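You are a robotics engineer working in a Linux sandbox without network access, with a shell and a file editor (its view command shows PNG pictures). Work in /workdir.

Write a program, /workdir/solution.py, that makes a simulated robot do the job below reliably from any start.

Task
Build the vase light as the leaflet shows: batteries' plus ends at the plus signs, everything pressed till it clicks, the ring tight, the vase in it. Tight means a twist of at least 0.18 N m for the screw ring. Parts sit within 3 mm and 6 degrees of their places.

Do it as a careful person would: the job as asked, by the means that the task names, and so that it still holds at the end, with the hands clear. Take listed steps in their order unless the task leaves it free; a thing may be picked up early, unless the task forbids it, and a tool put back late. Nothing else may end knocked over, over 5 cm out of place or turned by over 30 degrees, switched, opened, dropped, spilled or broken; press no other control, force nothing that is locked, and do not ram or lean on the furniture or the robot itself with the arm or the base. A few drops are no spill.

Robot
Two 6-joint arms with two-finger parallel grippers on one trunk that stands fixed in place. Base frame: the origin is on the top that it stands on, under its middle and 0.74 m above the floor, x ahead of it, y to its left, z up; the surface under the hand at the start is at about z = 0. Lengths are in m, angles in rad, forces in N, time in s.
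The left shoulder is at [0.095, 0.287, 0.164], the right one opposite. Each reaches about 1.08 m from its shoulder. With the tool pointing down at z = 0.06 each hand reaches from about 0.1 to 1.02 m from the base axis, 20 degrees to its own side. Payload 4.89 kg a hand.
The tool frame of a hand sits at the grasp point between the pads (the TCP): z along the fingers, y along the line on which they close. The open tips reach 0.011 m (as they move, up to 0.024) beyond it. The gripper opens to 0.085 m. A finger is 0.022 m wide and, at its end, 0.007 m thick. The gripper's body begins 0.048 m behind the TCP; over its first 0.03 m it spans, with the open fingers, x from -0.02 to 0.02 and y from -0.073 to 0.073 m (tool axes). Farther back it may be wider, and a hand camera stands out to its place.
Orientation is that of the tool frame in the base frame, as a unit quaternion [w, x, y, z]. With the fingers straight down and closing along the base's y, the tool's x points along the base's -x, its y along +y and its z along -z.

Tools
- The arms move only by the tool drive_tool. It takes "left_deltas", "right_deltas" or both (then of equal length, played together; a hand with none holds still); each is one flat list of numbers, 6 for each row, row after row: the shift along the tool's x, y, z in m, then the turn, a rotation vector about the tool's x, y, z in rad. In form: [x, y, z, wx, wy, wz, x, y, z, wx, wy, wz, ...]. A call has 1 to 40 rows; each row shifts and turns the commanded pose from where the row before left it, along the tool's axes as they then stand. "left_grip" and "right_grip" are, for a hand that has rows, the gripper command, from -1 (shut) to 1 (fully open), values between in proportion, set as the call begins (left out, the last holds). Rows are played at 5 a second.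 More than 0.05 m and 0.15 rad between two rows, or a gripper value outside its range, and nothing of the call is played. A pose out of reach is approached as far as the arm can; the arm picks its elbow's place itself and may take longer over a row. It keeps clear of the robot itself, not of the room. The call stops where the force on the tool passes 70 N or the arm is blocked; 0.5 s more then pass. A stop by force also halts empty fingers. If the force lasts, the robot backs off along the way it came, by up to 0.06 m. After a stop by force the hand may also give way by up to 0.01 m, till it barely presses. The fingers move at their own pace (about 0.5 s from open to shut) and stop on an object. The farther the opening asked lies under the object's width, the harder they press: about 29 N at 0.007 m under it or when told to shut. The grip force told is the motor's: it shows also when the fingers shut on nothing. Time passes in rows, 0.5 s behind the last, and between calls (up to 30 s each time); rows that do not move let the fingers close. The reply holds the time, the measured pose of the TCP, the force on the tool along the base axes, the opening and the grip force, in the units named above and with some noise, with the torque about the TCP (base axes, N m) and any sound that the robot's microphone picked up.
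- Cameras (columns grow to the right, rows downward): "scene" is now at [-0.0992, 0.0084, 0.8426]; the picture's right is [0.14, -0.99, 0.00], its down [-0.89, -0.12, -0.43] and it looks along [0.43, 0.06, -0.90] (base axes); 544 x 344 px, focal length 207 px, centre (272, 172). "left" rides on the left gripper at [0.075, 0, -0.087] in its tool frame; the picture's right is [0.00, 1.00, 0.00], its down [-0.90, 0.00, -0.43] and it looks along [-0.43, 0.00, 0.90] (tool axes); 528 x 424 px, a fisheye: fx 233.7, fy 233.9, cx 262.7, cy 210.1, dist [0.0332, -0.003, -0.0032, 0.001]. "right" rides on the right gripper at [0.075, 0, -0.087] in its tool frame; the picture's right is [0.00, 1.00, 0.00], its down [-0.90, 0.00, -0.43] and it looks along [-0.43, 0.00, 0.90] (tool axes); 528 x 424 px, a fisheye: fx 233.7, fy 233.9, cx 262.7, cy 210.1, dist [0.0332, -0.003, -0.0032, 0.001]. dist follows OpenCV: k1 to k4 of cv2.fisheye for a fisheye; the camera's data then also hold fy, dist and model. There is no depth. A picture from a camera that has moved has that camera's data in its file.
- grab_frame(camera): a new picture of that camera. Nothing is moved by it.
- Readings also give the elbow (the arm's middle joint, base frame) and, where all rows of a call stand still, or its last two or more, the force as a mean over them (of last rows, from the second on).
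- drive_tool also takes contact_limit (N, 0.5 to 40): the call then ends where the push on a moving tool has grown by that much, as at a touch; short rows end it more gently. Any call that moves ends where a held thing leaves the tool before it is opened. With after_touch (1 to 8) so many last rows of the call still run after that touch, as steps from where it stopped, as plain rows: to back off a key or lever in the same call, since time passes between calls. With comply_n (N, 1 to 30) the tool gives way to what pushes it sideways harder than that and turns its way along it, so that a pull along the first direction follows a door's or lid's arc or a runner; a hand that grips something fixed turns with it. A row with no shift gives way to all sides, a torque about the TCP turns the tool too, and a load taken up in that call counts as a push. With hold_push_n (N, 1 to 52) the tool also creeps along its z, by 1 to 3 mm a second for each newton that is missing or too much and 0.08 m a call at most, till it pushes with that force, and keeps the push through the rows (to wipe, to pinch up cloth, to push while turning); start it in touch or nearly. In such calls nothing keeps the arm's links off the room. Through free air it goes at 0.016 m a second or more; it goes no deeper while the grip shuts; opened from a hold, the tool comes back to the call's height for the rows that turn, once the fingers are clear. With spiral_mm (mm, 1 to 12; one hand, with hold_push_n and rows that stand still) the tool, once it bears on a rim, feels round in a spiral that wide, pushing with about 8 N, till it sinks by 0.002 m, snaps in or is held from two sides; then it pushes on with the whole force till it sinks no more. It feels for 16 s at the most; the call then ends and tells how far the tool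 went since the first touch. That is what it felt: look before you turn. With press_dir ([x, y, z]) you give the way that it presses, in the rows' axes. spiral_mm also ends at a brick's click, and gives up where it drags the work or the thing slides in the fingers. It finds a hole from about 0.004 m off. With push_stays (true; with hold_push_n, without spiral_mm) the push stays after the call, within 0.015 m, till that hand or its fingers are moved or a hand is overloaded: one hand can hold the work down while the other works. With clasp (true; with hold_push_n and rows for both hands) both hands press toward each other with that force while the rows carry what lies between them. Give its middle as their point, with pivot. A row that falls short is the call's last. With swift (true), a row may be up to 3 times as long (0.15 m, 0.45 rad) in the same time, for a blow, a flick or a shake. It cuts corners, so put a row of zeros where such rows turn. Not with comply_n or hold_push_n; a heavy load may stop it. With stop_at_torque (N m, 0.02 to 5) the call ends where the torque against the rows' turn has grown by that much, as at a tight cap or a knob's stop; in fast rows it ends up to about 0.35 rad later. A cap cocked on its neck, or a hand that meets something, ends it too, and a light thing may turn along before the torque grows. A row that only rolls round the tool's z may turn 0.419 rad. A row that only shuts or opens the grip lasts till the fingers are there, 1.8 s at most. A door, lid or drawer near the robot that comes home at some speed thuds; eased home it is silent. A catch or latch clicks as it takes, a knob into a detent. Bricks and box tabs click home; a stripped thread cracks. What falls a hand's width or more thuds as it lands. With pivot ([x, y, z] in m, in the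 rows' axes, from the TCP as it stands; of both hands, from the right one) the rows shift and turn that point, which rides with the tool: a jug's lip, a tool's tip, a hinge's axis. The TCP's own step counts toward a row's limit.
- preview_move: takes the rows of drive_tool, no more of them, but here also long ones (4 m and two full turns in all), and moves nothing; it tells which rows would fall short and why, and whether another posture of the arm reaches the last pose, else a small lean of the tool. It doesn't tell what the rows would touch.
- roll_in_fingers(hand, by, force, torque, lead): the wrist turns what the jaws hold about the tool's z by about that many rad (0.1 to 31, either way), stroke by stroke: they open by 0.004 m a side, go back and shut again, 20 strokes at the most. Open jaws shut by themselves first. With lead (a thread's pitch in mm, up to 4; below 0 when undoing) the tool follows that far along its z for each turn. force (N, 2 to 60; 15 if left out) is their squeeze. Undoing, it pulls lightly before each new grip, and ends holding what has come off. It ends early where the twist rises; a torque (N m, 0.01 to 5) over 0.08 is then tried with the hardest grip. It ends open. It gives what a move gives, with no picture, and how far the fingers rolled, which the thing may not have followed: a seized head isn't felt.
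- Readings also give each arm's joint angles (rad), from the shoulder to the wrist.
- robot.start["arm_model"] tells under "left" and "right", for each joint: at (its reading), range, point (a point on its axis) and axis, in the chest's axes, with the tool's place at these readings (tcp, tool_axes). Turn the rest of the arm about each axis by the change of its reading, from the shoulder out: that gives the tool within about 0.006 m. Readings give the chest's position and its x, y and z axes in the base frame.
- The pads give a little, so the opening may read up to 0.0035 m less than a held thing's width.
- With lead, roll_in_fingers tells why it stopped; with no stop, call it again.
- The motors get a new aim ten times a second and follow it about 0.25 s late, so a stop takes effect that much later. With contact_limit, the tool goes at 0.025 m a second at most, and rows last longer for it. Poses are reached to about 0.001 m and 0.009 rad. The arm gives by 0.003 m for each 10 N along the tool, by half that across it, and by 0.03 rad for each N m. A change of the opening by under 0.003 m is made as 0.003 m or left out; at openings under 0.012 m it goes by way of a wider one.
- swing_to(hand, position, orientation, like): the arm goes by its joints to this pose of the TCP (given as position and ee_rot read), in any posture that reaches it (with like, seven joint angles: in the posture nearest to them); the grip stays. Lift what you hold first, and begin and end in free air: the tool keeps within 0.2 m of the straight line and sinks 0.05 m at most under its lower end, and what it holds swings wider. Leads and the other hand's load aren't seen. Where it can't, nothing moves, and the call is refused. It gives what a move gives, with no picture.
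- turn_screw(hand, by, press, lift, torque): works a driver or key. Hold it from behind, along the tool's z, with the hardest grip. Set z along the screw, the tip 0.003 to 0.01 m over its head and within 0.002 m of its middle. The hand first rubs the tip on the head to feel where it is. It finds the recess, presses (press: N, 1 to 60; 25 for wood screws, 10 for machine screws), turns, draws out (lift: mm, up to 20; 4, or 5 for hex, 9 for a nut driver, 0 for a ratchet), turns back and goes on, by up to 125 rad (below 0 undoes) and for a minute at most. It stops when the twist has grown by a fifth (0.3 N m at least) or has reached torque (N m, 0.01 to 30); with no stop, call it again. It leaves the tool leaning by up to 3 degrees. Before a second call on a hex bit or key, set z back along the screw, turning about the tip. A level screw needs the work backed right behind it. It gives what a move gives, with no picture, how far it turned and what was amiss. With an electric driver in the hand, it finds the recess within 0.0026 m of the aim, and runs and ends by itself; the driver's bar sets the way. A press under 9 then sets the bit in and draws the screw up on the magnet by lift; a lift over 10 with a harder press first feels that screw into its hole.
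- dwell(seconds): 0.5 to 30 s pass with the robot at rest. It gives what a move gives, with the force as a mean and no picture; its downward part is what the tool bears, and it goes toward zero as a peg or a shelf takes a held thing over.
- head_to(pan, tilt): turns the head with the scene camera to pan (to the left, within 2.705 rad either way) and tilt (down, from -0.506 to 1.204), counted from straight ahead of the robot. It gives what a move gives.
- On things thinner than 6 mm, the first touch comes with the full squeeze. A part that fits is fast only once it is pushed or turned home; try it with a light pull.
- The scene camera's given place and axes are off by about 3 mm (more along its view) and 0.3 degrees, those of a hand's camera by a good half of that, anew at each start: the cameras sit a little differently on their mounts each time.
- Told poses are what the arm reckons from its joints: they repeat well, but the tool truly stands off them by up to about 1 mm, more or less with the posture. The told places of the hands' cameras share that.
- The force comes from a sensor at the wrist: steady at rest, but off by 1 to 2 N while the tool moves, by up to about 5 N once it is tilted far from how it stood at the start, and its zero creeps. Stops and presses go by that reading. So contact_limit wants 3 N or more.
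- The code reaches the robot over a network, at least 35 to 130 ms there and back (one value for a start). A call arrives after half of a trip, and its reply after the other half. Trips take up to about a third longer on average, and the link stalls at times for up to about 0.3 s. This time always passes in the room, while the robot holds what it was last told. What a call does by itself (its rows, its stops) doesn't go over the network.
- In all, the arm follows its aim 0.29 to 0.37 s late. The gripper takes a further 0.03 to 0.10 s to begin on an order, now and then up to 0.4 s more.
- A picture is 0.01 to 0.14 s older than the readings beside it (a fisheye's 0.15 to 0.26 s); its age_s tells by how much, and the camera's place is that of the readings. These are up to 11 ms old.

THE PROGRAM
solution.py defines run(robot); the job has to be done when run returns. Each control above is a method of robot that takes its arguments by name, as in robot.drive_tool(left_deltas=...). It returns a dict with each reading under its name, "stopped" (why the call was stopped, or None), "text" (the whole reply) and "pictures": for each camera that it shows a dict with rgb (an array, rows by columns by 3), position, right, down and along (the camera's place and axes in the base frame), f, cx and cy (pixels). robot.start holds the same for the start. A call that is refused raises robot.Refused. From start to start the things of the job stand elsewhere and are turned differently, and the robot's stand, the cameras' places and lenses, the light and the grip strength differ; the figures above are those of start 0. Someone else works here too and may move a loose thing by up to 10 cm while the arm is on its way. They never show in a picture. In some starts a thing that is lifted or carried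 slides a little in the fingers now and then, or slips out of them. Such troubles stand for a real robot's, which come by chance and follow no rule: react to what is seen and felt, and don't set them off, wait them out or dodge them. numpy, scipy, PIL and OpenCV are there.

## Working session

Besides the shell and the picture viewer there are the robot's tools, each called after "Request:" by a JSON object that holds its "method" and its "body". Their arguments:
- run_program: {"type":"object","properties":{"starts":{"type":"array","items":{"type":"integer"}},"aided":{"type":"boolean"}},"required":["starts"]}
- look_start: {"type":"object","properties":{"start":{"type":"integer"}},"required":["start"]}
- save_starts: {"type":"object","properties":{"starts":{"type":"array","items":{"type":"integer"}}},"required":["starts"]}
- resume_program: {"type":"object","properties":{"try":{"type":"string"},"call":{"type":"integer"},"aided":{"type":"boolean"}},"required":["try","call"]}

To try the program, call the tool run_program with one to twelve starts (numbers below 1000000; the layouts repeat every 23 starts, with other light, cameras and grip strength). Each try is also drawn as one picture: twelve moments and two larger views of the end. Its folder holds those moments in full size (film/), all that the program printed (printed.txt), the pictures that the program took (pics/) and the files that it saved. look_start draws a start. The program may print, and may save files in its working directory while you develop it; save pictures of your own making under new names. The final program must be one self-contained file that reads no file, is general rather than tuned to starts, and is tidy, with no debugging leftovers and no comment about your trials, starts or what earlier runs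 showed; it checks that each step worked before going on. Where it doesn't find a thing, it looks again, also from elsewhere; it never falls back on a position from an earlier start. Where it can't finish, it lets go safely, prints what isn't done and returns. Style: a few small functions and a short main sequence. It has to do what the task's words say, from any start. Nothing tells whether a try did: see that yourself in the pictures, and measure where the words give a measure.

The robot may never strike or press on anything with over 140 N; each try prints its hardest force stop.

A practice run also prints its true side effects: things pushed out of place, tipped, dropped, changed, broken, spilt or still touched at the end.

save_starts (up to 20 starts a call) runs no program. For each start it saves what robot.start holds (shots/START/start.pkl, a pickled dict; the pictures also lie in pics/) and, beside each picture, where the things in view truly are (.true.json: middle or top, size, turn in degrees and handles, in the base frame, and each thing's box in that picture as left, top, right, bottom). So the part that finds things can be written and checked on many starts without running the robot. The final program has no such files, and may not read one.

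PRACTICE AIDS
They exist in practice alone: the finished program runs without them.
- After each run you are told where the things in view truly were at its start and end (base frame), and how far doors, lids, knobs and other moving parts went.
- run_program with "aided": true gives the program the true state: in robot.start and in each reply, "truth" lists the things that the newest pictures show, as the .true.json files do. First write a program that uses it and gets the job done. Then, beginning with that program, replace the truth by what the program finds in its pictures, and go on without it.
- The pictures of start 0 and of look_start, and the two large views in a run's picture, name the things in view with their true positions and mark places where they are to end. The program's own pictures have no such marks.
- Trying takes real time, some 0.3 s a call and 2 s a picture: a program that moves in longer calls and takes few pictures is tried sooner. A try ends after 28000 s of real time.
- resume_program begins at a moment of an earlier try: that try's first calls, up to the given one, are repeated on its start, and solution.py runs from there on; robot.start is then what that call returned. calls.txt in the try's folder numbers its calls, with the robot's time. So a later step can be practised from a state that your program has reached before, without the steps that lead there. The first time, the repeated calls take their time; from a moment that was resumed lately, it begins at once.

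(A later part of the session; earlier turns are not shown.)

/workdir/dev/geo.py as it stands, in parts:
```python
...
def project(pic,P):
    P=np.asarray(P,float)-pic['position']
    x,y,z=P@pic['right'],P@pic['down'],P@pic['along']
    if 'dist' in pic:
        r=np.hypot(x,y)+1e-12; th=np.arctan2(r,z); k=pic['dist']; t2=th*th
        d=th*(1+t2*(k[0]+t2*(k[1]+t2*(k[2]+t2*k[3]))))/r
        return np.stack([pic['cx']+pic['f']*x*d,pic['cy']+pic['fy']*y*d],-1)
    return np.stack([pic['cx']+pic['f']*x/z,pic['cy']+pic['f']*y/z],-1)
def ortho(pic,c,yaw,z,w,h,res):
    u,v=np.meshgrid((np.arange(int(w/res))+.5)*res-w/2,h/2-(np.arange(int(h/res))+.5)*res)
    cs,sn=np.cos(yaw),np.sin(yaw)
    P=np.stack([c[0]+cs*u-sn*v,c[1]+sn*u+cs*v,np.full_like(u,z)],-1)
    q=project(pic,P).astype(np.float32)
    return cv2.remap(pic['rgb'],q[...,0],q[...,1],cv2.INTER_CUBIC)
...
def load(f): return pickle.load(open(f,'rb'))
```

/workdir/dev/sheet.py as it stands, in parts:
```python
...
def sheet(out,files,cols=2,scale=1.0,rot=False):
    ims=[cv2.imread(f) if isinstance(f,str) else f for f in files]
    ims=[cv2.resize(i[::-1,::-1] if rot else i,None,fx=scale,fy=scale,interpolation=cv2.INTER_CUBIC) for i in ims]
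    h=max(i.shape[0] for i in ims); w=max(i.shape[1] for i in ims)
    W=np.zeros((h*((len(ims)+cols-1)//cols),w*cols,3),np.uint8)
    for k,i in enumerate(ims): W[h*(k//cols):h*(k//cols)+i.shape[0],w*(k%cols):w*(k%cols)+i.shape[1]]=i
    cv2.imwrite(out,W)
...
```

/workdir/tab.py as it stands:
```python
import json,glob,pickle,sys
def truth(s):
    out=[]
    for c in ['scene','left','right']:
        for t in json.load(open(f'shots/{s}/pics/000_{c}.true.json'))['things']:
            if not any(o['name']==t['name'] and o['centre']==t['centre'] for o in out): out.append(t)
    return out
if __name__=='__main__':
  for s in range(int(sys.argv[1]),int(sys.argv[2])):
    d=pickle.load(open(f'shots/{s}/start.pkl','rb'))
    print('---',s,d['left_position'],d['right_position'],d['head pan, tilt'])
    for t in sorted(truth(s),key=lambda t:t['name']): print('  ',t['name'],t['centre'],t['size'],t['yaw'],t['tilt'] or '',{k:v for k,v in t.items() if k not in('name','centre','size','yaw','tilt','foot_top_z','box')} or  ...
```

View /workdir/pics/a.png

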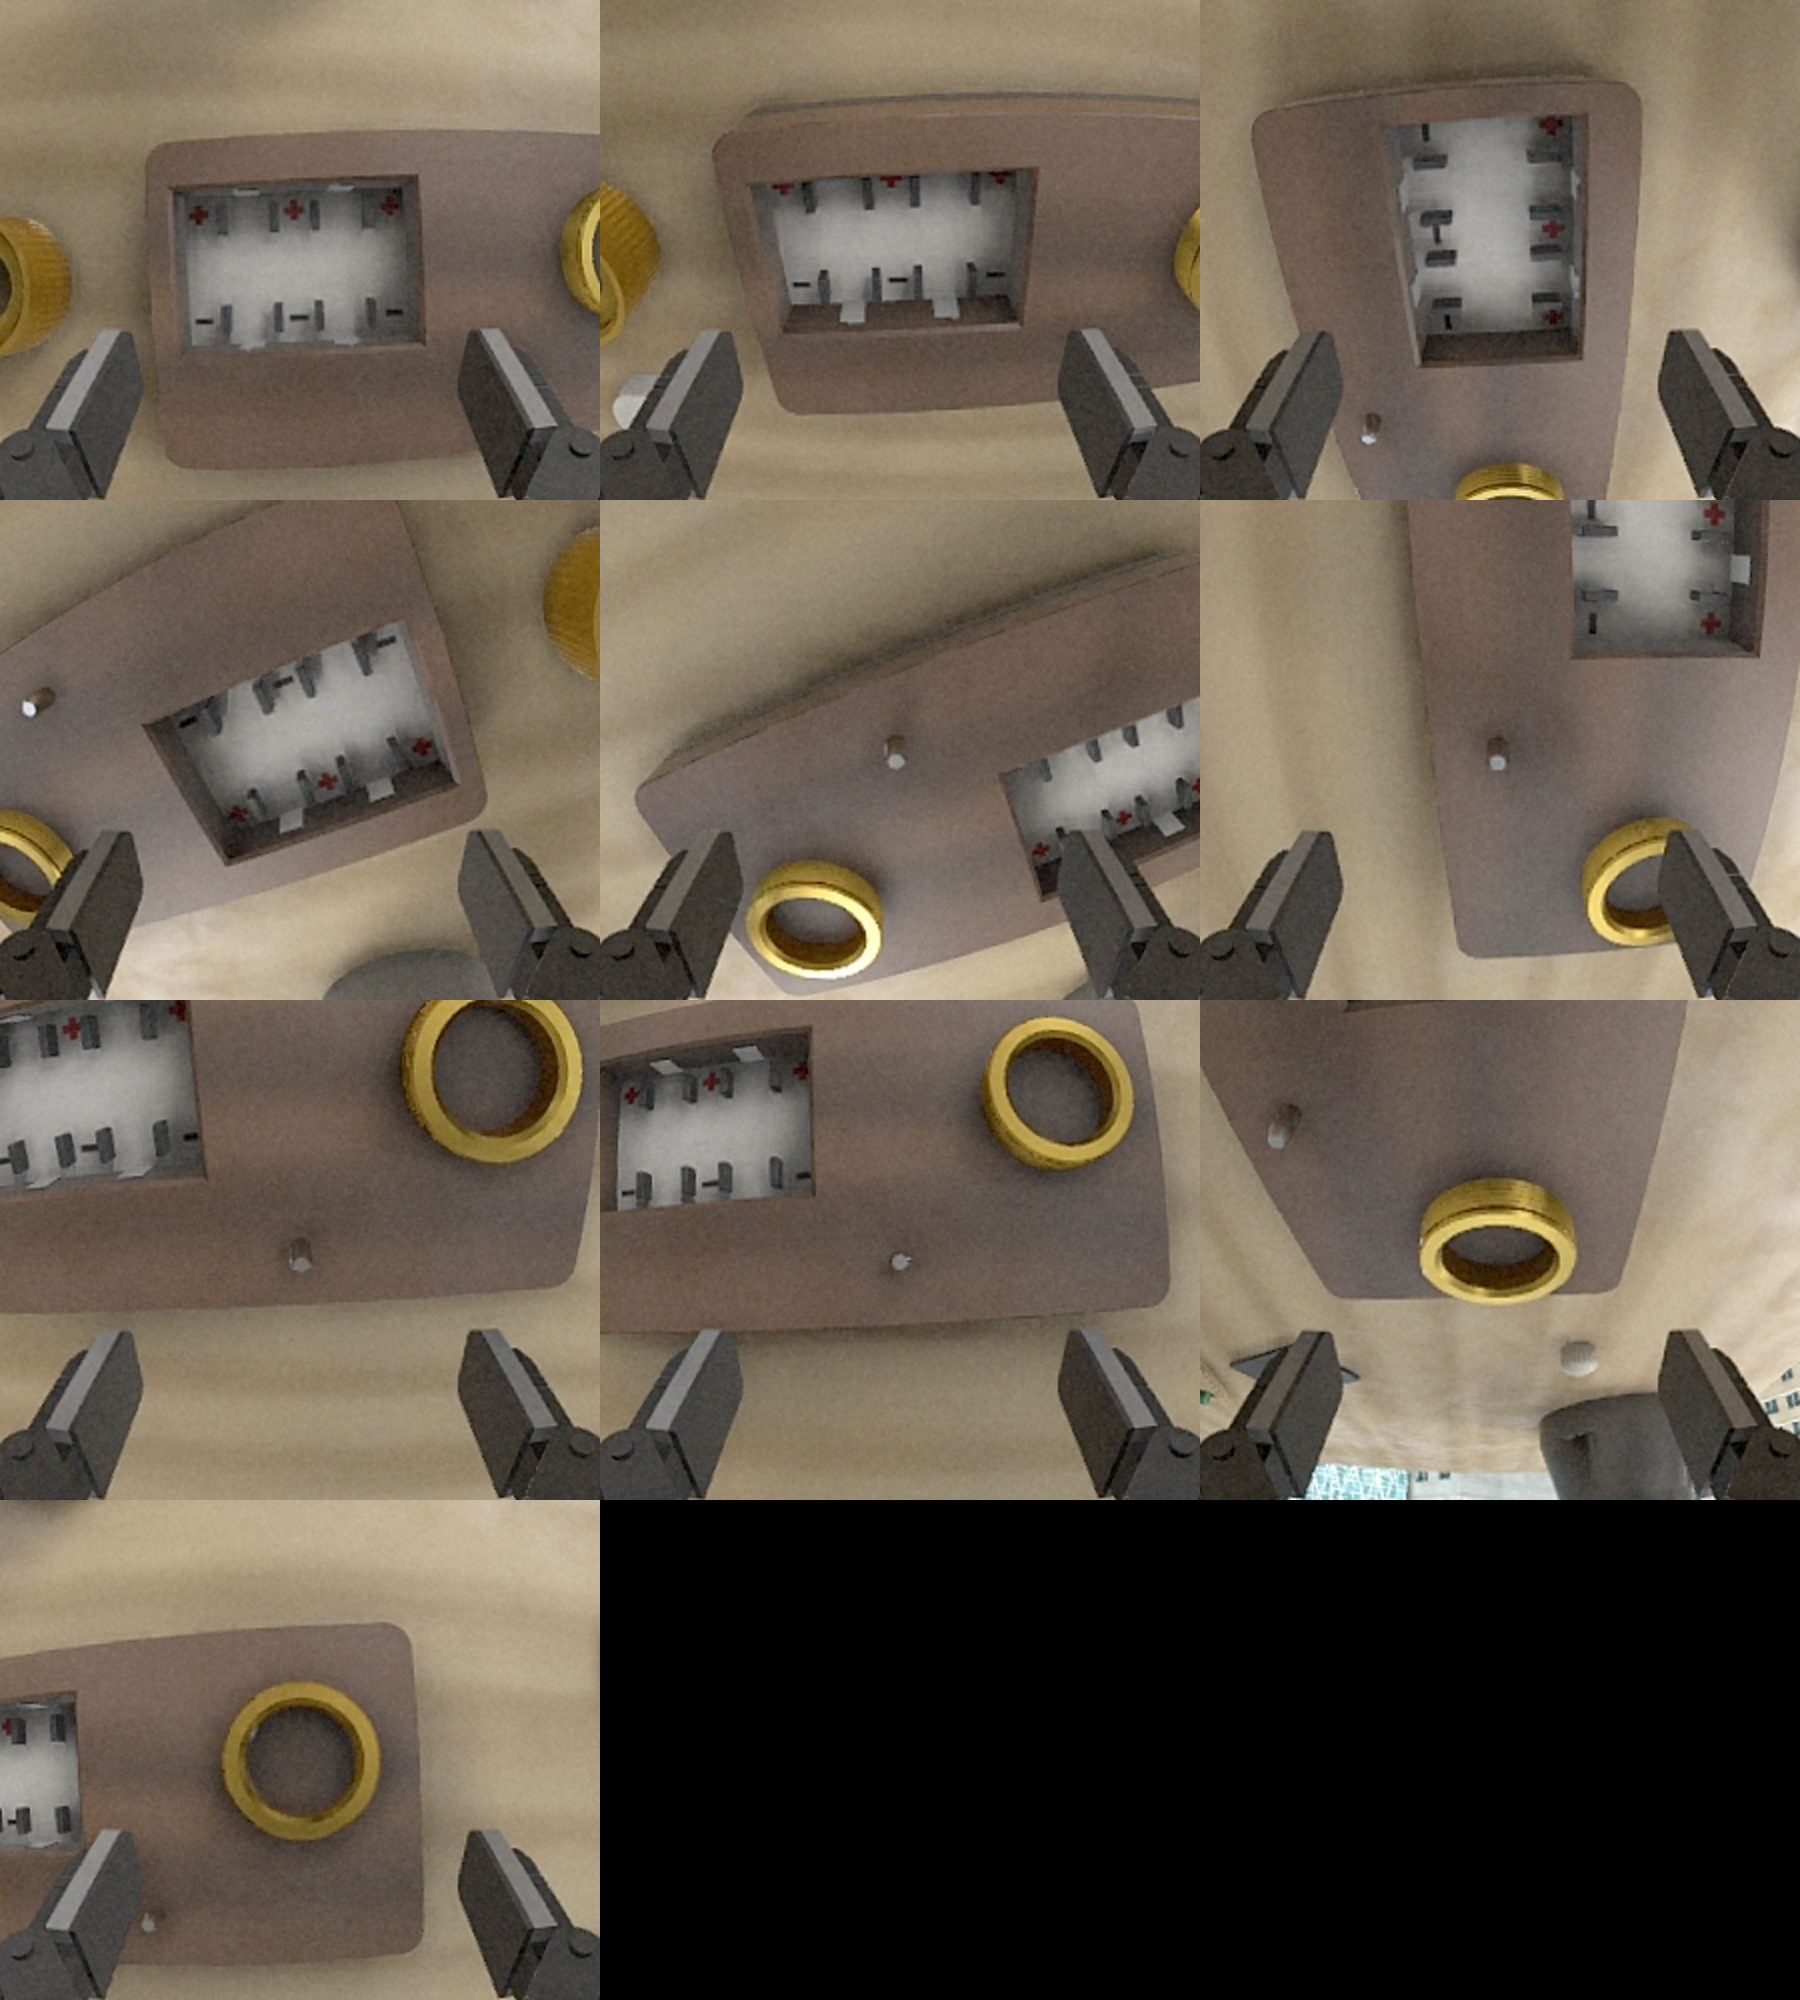

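View /workdir/pics/b.png

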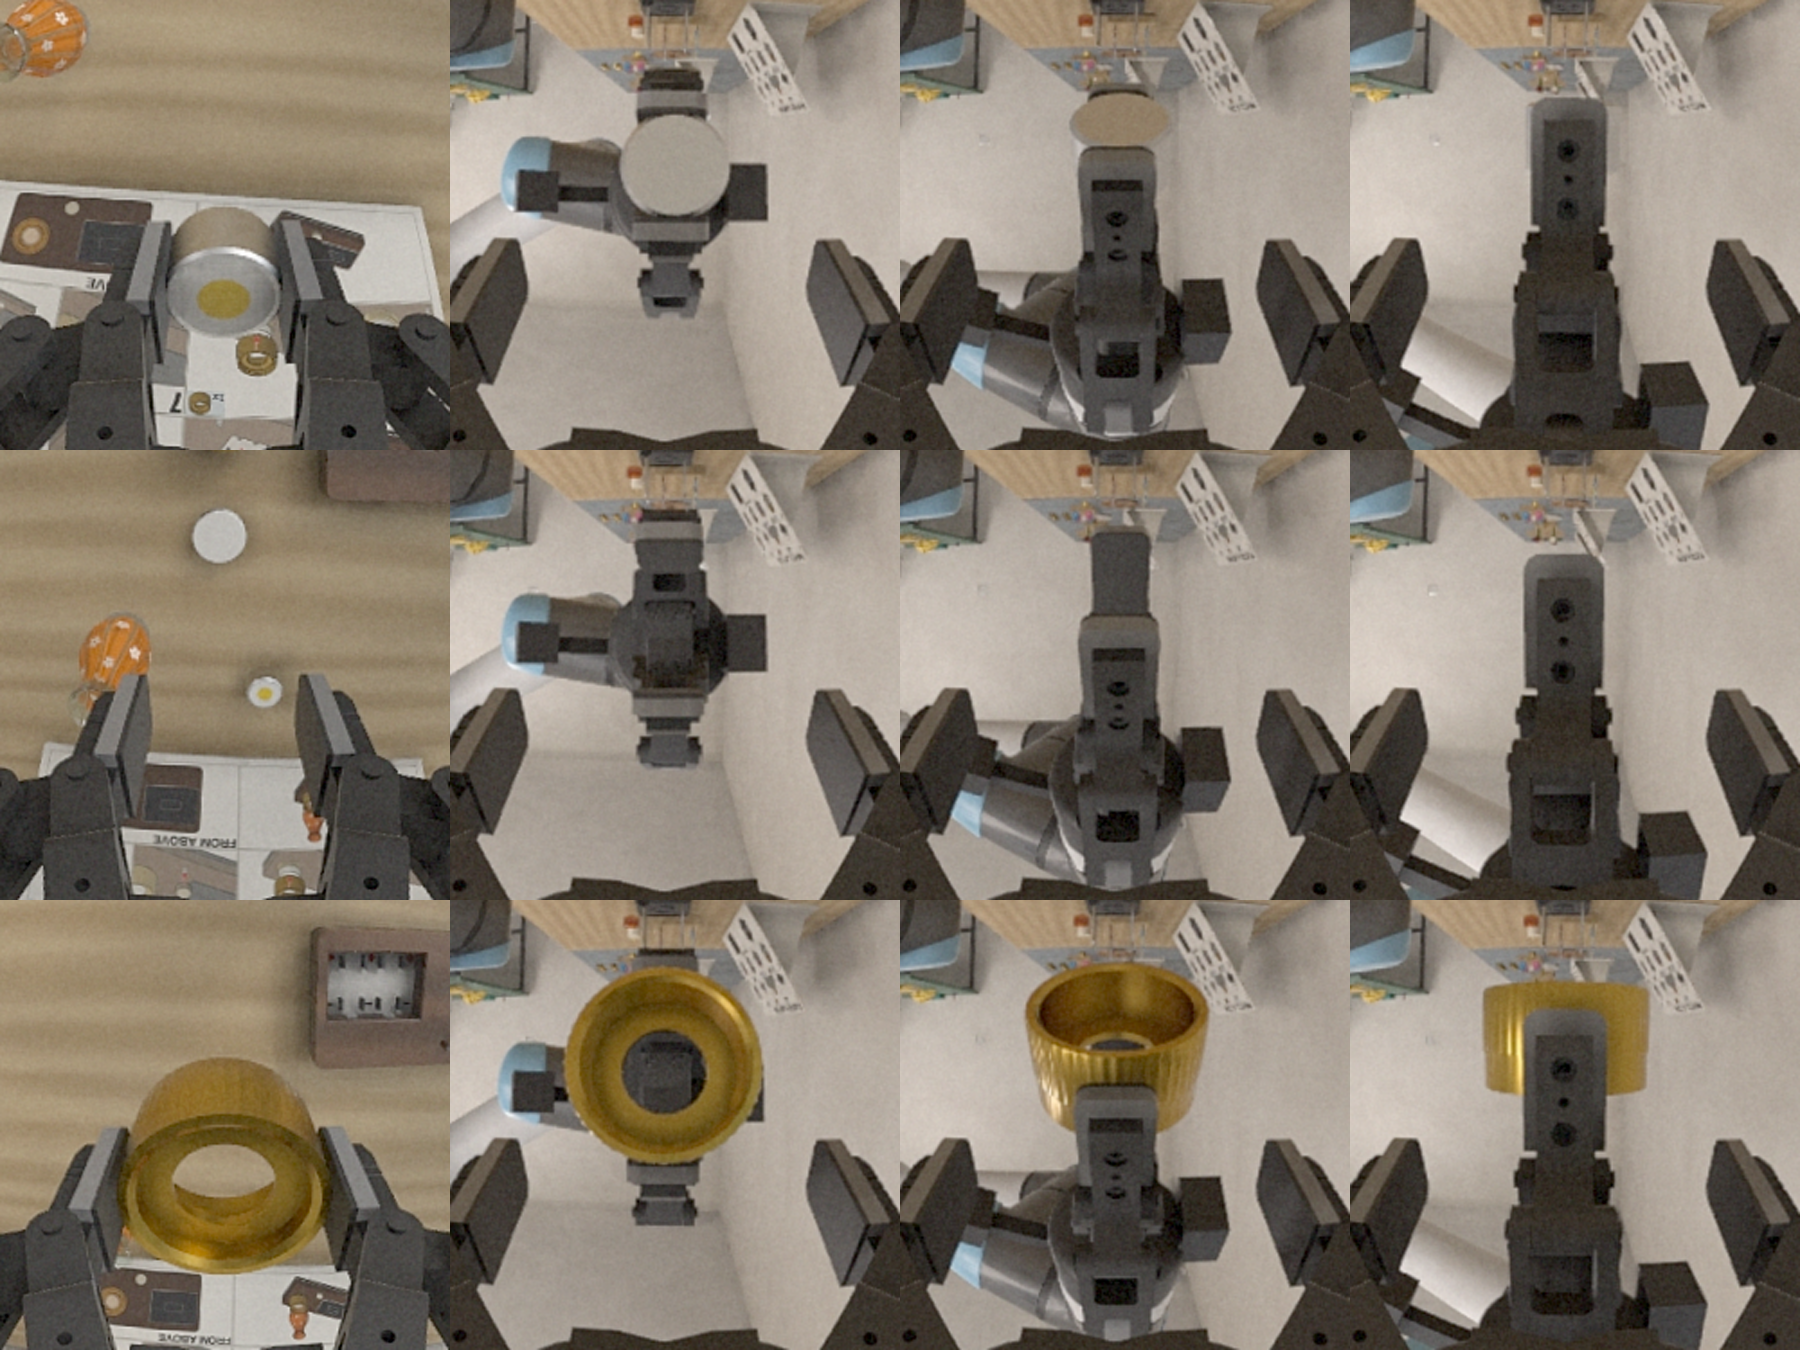

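```bash
cd /workdir; cat > dev/fit1.py <<'E'
import sys; sys.path.insert(0,'dev')
from geo import *; from sheet import sheet
from base0 import *
from scipy.optimize import least_squares
from scipy.ndimage import map_coordinates
D=[load(f'runs/005_start0/pl{k}.pkl') for k in range(10)]+[load(f'runs/004_start0/{n}.pkl') for n in ['plinth','plinthA','plinthB','ring']]
def corrected(pic,m):
    A=np.stack([pic['right'],pic['down'],pic['along']],1); U,_,V=np.linalg.svd(A); A=U@V
    q=dict(pic); q['position']=pic['position']+A@m[:3]; A=A@Rot.from_rotvec(m[3:]).as_matrix()
    q['right'],q['down'],q['along']=A.T; return q
names=['x','y','yaw','top','hu','hv','u0','u1','v0','v1','cu','cv','cz','ro','ri']
x0=np.array([.1866,.0515,np.radians(93),.030,.1,.055,-.089,-.011,-.013,.040,.062,.012,.042,.0225,.016]+[0]*6)
def model(x):
    g=dict(zip(names,x)); P=[];N=[];K=[]
    def line(a,b,n,k,z,m=14):
        for t in np.linspace(0,1,m): P.append([a[0]+t*(b[0]-a[0]),a[1]+t*(b[1]-a[1]),z]);N.append([n[0],n[1],0]);K.append(k)
    for s in(-1,1):
        line((-.088,s*g['hv']),(.088,s*g['hv']),(0,s),0,g['top'],24); line((s*g['hu'],-.043),(s*g['hu'],.043),(s,0),0,g['top'])
    line((-.085,g['v0']),(-.015,g['v0']),(0,1),1,g['top']);line((-.085,g['v1']),(-.015,g['v1']),(0,-1),1,g['top'])
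    line((g['u0'],-.01),(g['u0'],.037),(1,0),1,g['top']);line((g['u1'],-.01),(g['u1'],.037),(-1,0),1,g['top'])
    for a in np.linspace(0,2*np.pi,36,endpoint=False):
        c,s=np.cos(a),np.sin(a)
        P.append([g['cu']+g['ro']*c,g['cv']+g['ro']*s,g['cz']]);N.append([c,s,0]);K.append(2)
        P.append([g['cu']+g['ri']*c,g['cv']+g['ri']*s,g['cz']]);N.append([-c,-s,0]);K.append(3)
    R=Rot.from_euler('z',g['yaw']).as_matrix()
    return np.array(P)@R.T+[g['x'],g['y'],0],np.array(N)@R.T,np.array(K)
x=x0.copy()
for it,rng in enumerate([6,4,3,2.5,2.5]):
    obs=[]
    P,N,K=model(x)
    for d in D:
        pic=corrected(d['pic'],x[-6:]); im=np.log(cv2.GaussianBlur(pic['rgb'].astype(np.float32),(0,0),0.7)+12)
        im=cv2.GaussianBlur(pic['rgb'].astype(np.float32),(0,0),0.7)
        q=project(pic,P); T=np.cross(N,[0,0,1]); t=project(pic,P+1e-4*T)-q; n=np.stack([t[:,1],-t[:,0]],1); n/=np.linalg.norm(n,axis=1)[:,None]
        v=pic['position']-P; v/=np.linalg.norm(v,axis=1)[:,None]
        ok=((v*N).sum(1)<np.where(K==1,1,0.0))&(np.hypot(q[:,0]-263,q[:,1]-210)<250)&(q[:,1]>8)&((q[:,1]<238)|((abs(q[:,0]-263)<76)&(q[:,1]<340)))
        s=np.arange(-rng,rng+.01,.25); S=q[:,None]+s[None,:,None]*n[:,None]
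        prof=np.stack([map_coordinates(im[...,c],[S[...,1],S[...,0]],order=3) for c in range(3)],-1)
        G=np.linalg.norm(np.gradient(prof,axis=1),axis=2); j=G.argmax(1); ok&=(j>0)&(j<len(s)-1)&(G.max(1)>1.5)
        j=np.clip(j,1,len(s)-2); i=np.arange(len(j)); a,b,c=G[i,j-1],G[i,j],G[i,j+1]; off=s[j]+.25*.5*(a-c)/(a-2*b+c-1e-9)
        obs.append((ok,q+off[:,None]*n,n))
    def res(x):
        P,N,K=model(x)
        return np.concatenate([((project(corrected(d['pic'],x[-6:]),P)-e)*n).sum(1)[ok] for d,(ok,e,n) in zip(D,obs)]+[x[-6:-3]/.002*.5,x[-3:]/.003*.5])
    r=least_squares(res,x,loss='cauchy',f_scale=0.4,x_scale=0.001); x=r.x
    print(it,len(r.fun),np.median(abs(r.fun)),{k:round(v*1000,2) for k,v in zip(names,x)},np.round(x[-6:]*1000,2))
pickle.dump(x,open('dev/fit1.pkl','wb'))
ims=[]
P,N,K=model(x)
for d,(ok,e,n) in zip(D,obs):
    pic=corrected(d['pic'],x[-6:]); print(np.median(abs(((project(pic,P)-e)*n).sum(1)[ok])).round(2),end=' ')
E
python3 dev/fit1.py | sed 's/np.float64//g'
python3 - <<'E'
from tab import *
import numpy as np, pickle
for s in range(8):
    d=pickle.load(open(f'shots/{s}/start.pkl','rb'))
    for c in ['left','right','scene']:
        p=d['pictures'][c]; print(s,c,p['f'],p['cx'],p['cy'],p.get('dist'),p['rgb'].shape, (np.round(p['position']-d[c+'_position'],4),p['along']) if c!='scene' else p['position'])
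E
```

```text
0 1687 0.29211532412229 {'x': (187.82), 'y': (51.54), 'yaw': (1623.8), 'top': (29.08), 'hu': (99.56), 'hv': (54.62), 'u0': (-89.7), 'u1': (-11.49), 'v0': (-13.56), 'v1': (39.83), 'cu': (62.03), 'cv': (11.87), 'cz': (41.08), 'ro': (22.28), 'ri': (17.93)} [-0.55 -0.33  4.79 -2.74  1.25  1.14]
1 1693 0.25907051802697373 {'x': (187.84), 'y': (51.49), 'yaw': (1623.09), 'top': (28.83), 'hu': (99.87), 'hv': (54.81), 'u0': (-90.42), 'u1': (-11.32), 'v0': (-14.11), 'v1': (39.97), 'cu': (62.19), 'cv': (11.94), 'cz': (41.04), 'ro': (22.39), 'ri': (17.99)} [-0.34 -0.32  4.61 -2.74 -0.01  1.55]
2 1689 0.24803493493478082 {'x': (187.86), 'y': (51.48), 'yaw': (1623.21), 'top': (28.76), 'hu': (99.91), 'hv': (54.85), 'u0': (-90.46), 'u1': (-11.3), 'v0': (-14.17), 'v1': (40.0), 'cu': (62.2), 'cv': (11.95), 'cz': (41.03), 'ro': (22.39), 'ri': (17.99)} [-0.34 -0.31  4.62 -2.63 -0.02  1.49]
3 1684 0.23912448281737864 {'x': (187.85), 'y': (51.48), 'yaw': (1623.18), 'top': (28.77), 'hu': (99.91), 'hv': (54.85), 'u0': (-90.47), 'u1': (-11.3), 'v0': (-14.16), 'v1': (40.0), 'cu': (62.2), 'cv': (11.94), 'cz': (41.01), 'ro': (22.39), 'ri': (17.99)} [-0.33 -0.3   4.62 -2.59 -0.1   1.51]
4 1686 0.23958235347258525 {'x': (187.85), 'y': (51.48), 'yaw': (1623.18), 'top': (28.77), 'hu': (99.91), 'hv': (54.85), 'u0': (-90.48), 'u1': (-11.3), 'v0': (-14.16), 'v1': (40.0), 'cu': (62.2), 'cv': (11.94), 'cz': (41.02), 'ro': (22.39), 'ri': (17.99)} [-0.33 -0.3   4.61 -2.57 -0.1   1.5 ]
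0.24 0.21 0.26 0.46 0.34 0.27 0.21 0.2 0.21 0.23 0.21 0.25 0.21 0.75 0 left 233.7 262.7 210.1 [ 0.0332 -0.003  -0.0032  0.001 ] (424, 528, 3) (array([-0.0749, -0.0006,  0.0865]), array([ 4.306e-01, -3.000e-04, -9.026e-01]))
0 right 233.7 262.7 210.1 [ 0.0332 -0.003  -0.0032  0.001 ] (424, 528, 3) (array([-0.0748,  0.0003,  0.0867]), array([ 0.4312, -0.0012, -0.9023]))
0 scene 207.1 272.0 172.0 None (344, 544, 3) [-0.0992  0.0084  0.8426]
1 left 233.7 262.7 210.1 [ 0.0332 -0.003  -0.0032  0.001 ] (424, 528, 3) (array([-0.0757,  0.0004,  0.0864]), array([ 0.4301,  0.001 , -0.9027]))
1 right 233.7 262.7 210.1 [ 0.0332 -0.003  -0.0032  0.001 ] (424, 528, 3) (array([-0.075 , -0.0005,  0.0871]), array([ 4.300e-01,  7.000e-04, -9.029e-01]))
1 scene 238.1 272.0 172.0 None (344, 544, 3) [-0.1021 -0.0183  0.842 ]
2 left 233.7 262.7 210.1 [ 0.0332 -0.003  -0.0032  0.001 ] (424, 528, 3) (array([-0.0745,  0.0007,  0.0864]), array([ 0.4299, -0.001 , -0.9028]))
2 right 233.7 262.7 210.1 [ 0.0332 -0.003  -0.0032  0.001 ] (424, 528, 3) (array([-0.0757,  0.0001,  0.0869]), array([ 4.288e-01, -8.000e-04, -9.033e-01]))
2 scene 254.3 272.0 172.0 None (344, 544, 3) [-0.1021  0.0048  0.8398]
3 left 233.7 262.7 210.1 [ 0.0332 -0.003  -0.0032  0.001 ] (424, 528, 3) (array([-0.075 ,  0.    ,  0.0864]), array([ 0.4309,  0.0011, -0.9024]))
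3 right 233.7 262.7 210.1 [ 0.0332 -0.003  -0.0032  0.001 ] (424, 528, 3) (array([-0.0753, -0.0001,  0.087 ]), array([ 0.4285,  0.001 , -0.9035]))
3 scene 259.8 272.0 172.0 None (344, 544, 3) [-0.1181  0.0499  0.8462]
4 left 233.7 262.7 210.1 [ 0.0332 -0.003  -0.0032  0.001 ] (424, 528, 3) (array([-0.0747,  0.0003,  0.0865]), array([ 4.311e-01, -6.000e-04, -9.023e-01]))
4 right 233.7 262.7 210.1 [ 0.0332 -0.003  -0.0032  0.001 ] (424, 528, 3) (array([-0.0755, -0.0001,  0.087 ]), array([ 4.318e-01, -8.000e-04, -9.020e-01]))
4 scene 228.7 272.0 172.0 None (344, 544, 3) [-0.1016  0.0031  0.8401]
5 left 233.7 262.7 210.1 [ 0.0332 -0.003  -0.0032  0.001 ] (424, 528, 3) (array([-0.0753,  0.0001,  0.0865]), array([ 0.4311, -0.0013, -0.9023]))
5 right 233.7 262.7 210.1 [ 0.0332 -0.003  -0.0032  0.001 ] (424, 528, 3) (array([-0.0753, -0.0008,  0.0869]), array([ 0.4321, -0.0018, -0.9018]))
5 scene 226.2 272.0 172.0 None (344, 544, 3) [-0.1028  0.0301  0.8455]
6 left 233.7 262.7 210.1 [ 0.0332 -0.003  -0.0032  0.001 ] (424, 528, 3) (array([-0.0756,  0.0002,  0.0862]), array([ 4.306e-01, -5.000e-04, -9.025e-01]))
6 right 233.7 262.7 210.1 [ 0.0332 -0.003  -0.0032  0.001 ] (424, 528, 3) (array([-0.0747, -0.0004,  0.0865]), array([ 0.4311,  0.0019, -0.9023]))
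6 scene 203.7 272.0 172.0 None (344, 544, 3) [-0.1056  0.0332  0.8447]
7 left 233.7 262.7 210.1 [ 0.0332 -0.003  -0.0032  0.001 ] (424, 528, 3) (array([-0.0758,  0.0001,  0.0861]), array([ 0.4315,  0.0016, -0.9021]))
7 right 233.7 262.7 210.1 [ 0.0332 -0.003  -0.0032  0.001 ] (424, 528, 3) (array([-0.0754, -0.0006,  0.0865]), array([ 4.306e-01,  8.000e-04, -9.025e-01]))
7 scene 211.7 272.0 172.0 None (344, 544, 3) [-0.1094  0.0364  0.8434]
```

Request:
{"method": "save_starts", "body": {"starts": [40,41,42,43,44,45,46,47,48,49,50,51,52,53,54,55,56,57,58,59]}}

```text
shots/40: start.pkl, pics/000_scene.true.json, pics/000_right.true.json, pics/000_left.true.json
shots/41: start.pkl, pics/000_scene.true.json, pics/000_right.true.json, pics/000_left.true.json
shots/42: start.pkl, pics/000_scene.true.json, pics/000_right.true.json, pics/000_left.true.json
shots/43: start.pkl, pics/000_scene.true.json, pics/000_right.true.json, pics/000_left.true.json
shots/44: start.pkl, pics/000_scene.true.json, pics/000_right.true.json, pics/000_left.true.json
shots/45: start.pkl, pics/000_scene.true.json, pics/000_right.true.json, pics/000_left.true.json
shots/46: start.pkl, pics/000_scene.true.json, pics/000_right.true.json, pics/000_left.true.json
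shots/47: start.pkl, pics/000_scene.true.json, pics/000_right.true.json, pics/000_left.true.json
shots/48: start.pkl, pics/000_scene.true.json, pics/000_right.true.json, pics/000_left.true.json
shots/49: start.pkl, pics/000_scene.true.json, pics/000_right.true.json, pics/000_left.true.json
shots/50: start.pkl, pics/000_scene.true.json, pics/000_right.true.json, pics/000_left.true.json
shots/51: start.pkl, pics/000_scene.true.json, pics/000_right.true.json, pics/000_left.true.json
shots/52: start.pkl, pics/000_scene.true.json, pics/000_right.true.json, pics/000_left.true.json
shots/53: start.pkl, pics/000_scene.true.json, pics/000_right.true.json, pics/000_left.true.json
shots/54: start.pkl, pics/000_scene.true.json, pics/000_right.true.json, pics/000_left.true.json
shots/55: start.pkl, pics/000_scene.true.json, pics/000_right.true.json, pics/000_left.true.json
shots/56: start.pkl, pics/000_scene.true.json, pics/000_right.true.json, pics/000_left.true.json
shots/57: start.pkl, pics/000_scene.true.json, pics/000_right.true.json, pics/000_left.true.json
shots/58: start.pkl, pics/000_scene.true.json, pics/000_right.true.json, pics/000_left.true.json
shots/59: start.pkl, pics/000_scene.true.json, pics/000_right.true.json, pics/000_left.true.json
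```

```bash
cd /workdir; cat > dev/layouts.py <<'E'
import sys; sys.path.insert(0,'.'); sys.path.insert(0,'dev')
from tab import truth
import numpy as np, pickle, os
def layout(s):
    out=[]
    for k in (s,s+23,s+46):
        if os.path.exists(f'shots/{k}'):
            for t in truth(k):
                if not any(o['name']==t['name'] and np.linalg.norm(np.subtract(o['centre'],t['centre']))<0.005 for o in out): out.append(t)
    return out
if __name__=='__main__':
  for s in range(23):
    T=layout(s); row=[]
    for t in sorted(T,key=lambda t:t['name']):
        n=t['name'].split()[-1]
        if n in('battery','cover','cap','knob','puck','vase','ring','plinth'):
            c=np.array(t['centre'][:2]); row.append(f"{n[:4]} {np.linalg.norm(c-[.06,.42]):.2f}/{np.linalg.norm(c-[.06,-.42]):.2f}")
    print(s,len(row),' '.join(row))
  from geo import *; from sheet import sheet
  ims=[]
  for s in range(23):
    d=pickle.load(open(f'shots/{s}/start.pkl','rb')); im=ortho(d['pictures']['scene'],[0.3,0.1],-np.pi/2,0,2.0,1.5,0.005).copy()
    f=lambda p:(int((1.0-(p[1]-0.1))/0.005),int((0.75-(p[0]-0.3))/0.005))
    for b in([.06,.42],[.06,-.42],[0,0]): cv2.circle(im,f(b),14,(255,0,0),1)
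    for t in layout(s):
        c=t['centre'];a=np.radians(t['yaw']);u=np.array([np.cos(a),np.sin(a)])*t['size'][0]/2;v=np.array([-np.sin(a),np.cos(a)])*t['size'][1]/2
        cv2.polylines(im,[np.array([f(c[:2]+i*u+j*v) for i,j in[(1,1),(1,-1),(-1,-1),(-1,1)]])],True,(0,255,0))
    cv2.putText(im,str(s),(5,25),0,1,(255,255,0),2); ims.append(im[:,:,::-1])
  sheet('pics/a.png',ims,4)
E
python3 dev/layouts.py
```

```text
0 9 batt 0.39/0.86 batt 0.39/0.81 cove 0.29/0.76 cap 0.59/0.37 knob 0.17/0.68 puck 0.62/0.49 vase 0.70/0.37 ring 0.55/0.33 plin 0.39/0.49
1 9 batt 0.32/0.52 batt 0.35/0.49 cove 0.65/0.19 cap 0.75/0.39 knob 0.41/0.47 puck 0.66/0.41 vase 0.92/0.41 ring 0.92/0.22 plin 0.61/0.30
2 8 batt 0.26/0.65 batt 0.30/0.61 cove 0.39/0.62 cap 0.79/0.12 puck 0.77/0.30 vase 0.61/0.42 ring 0.83/0.26 plin 0.51/0.37
3 9 batt 0.54/1.10 batt 0.51/1.06 cove 0.26/0.93 cap 0.44/0.66 knob 0.37/1.04 puck 0.30/0.72 vase 0.30/0.60 ring 0.35/0.50 plin 0.44/0.91
4 9 batt 0.23/0.69 batt 0.26/0.64 cove 0.14/0.86 cap 0.69/0.43 knob 0.27/0.86 puck 0.40/0.50 vase 0.84/0.34 ring 0.55/0.29 plin 0.55/0.38
5 9 batt 0.39/1.05 batt 0.37/1.00 cove 0.26/1.04 cap 0.39/0.60 knob 0.23/0.94 puck 0.21/0.64 vase 0.55/0.34 ring 0.41/0.44 plin 0.29/0.78
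6 9 batt 0.35/1.11 batt 0.33/1.07 cove 0.21/1.05 cap 0.12/0.72 knob 0.37/1.20 puck 0.29/0.64 vase 0.43/0.46 ring 0.28/0.57 plin 0.18/0.81
7 9 batt 0.57/1.11 batt 0.53/1.06 cove 0.48/0.89 cap 0.43/0.69 knob 0.36/0.98 puck 0.43/0.51 vase 0.47/0.37 ring 0.36/0.49 plin 0.23/0.85
8 9 batt 0.32/0.73 batt 0.34/0.69 cove 0.30/0.61 cap 0.71/0.30 knob 0.22/0.79 puck 0.66/0.20 vase 0.86/0.24 ring 0.59/0.25 plin 0.49/0.39
9 9 batt 0.52/1.08 batt 0.49/1.04 cove 0.31/1.07 cap 0.34/0.60 knob 0.43/0.95 puck 0.17/0.69 vase 0.31/0.54 ring 0.17/0.67 plin 0.30/0.85
10 9 batt 0.56/0.99 batt 0.52/0.95 cove 0.57/1.12 cap 0.14/0.80 knob 0.25/0.95 puck 0.30/0.55 vase 0.36/0.60 ring 0.15/0.69 plin 0.36/0.80
11 9 batt 0.36/0.71 batt 0.38/0.67 cove 0.20/0.70 cap 0.57/0.46 knob 0.54/0.63 puck 0.70/0.42 vase 0.79/0.32 ring 0.92/0.19 plin 0.53/0.35
12 9 batt 0.23/0.61 batt 0.26/0.59 cove 0.48/0.39 cap 0.93/0.24 knob 0.59/0.25 puck 0.77/0.43 vase 0.89/0.35 ring 0.98/0.39 plin 0.71/0.22
13 9 batt 0.55/1.01 batt 0.51/0.97 cove 0.33/1.04 cap 0.22/0.66 knob 0.54/1.11 puck 0.22/0.70 vase 0.42/0.49 ring 0.25/0.59 plin 0.31/0.81
14 9 batt 0.61/1.02 batt 0.60/0.98 cove 0.20/0.84 cap 0.32/0.57 knob 0.50/1.12 puck 0.40/0.44 vase 0.31/0.54 ring 0.17/0.74 plin 0.36/0.69
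15 9 batt 0.43/0.96 batt 0.43/0.91 cove 0.53/1.07 cap 0.32/0.52 knob 0.46/1.17 puck 0.42/0.50 vase 0.42/0.60 ring 0.16/0.73 plin 0.29/0.81
16 9 batt 0.55/1.11 batt 0.52/1.07 cove 0.49/1.13 cap 0.25/0.88 knob 0.40/0.80 puck 0.30/0.55 vase 0.42/0.45 ring 0.19/0.67 plin 0.33/0.67
17 9 batt 0.58/1.10 batt 0.54/1.06 cove 0.51/1.13 cap 0.27/0.68 knob 0.64/1.22 puck 0.38/0.47 vase 0.36/0.55 ring 0.25/0.61 plin 0.24/0.88
18 9 batt 0.56/1.11 batt 0.54/1.06 cove 0.47/0.88 cap 0.39/0.65 knob 0.56/1.00 puck 0.32/0.56 vase 0.42/0.45 ring 0.22/0.63 plin 0.21/0.80
19 9 batt 0.44/0.80 batt 0.44/0.76 cove 0.22/0.80 cap 0.56/0.35 knob 0.19/0.70 puck 0.63/0.37 vase 0.79/0.39 ring 0.79/0.23 plin 0.37/0.52
20 9 batt 0.53/1.00 batt 0.50/0.96 cove 0.37/0.94 cap 0.39/0.59 knob 0.45/0.78 puck 0.30/0.55 vase 0.31/0.62 ring 0.15/0.71 plin 0.28/0.78
21 9 batt 0.40/1.21 batt 0.36/1.16 cove 0.55/1.34 cap 0.43/0.55 knob 0.33/1.16 puck 0.19/0.85 vase 0.24/0.75 ring 0.14/0.70 plin 0.32/1.04
22 9 batt 0.38/0.74 batt 0.38/0.69 cove 0.17/0.72 cap 0.83/0.28 knob 0.36/0.62 puck 0.56/0.29 vase 0.68/0.36 ring 0.77/0.19 plin 0.47/0.42
```

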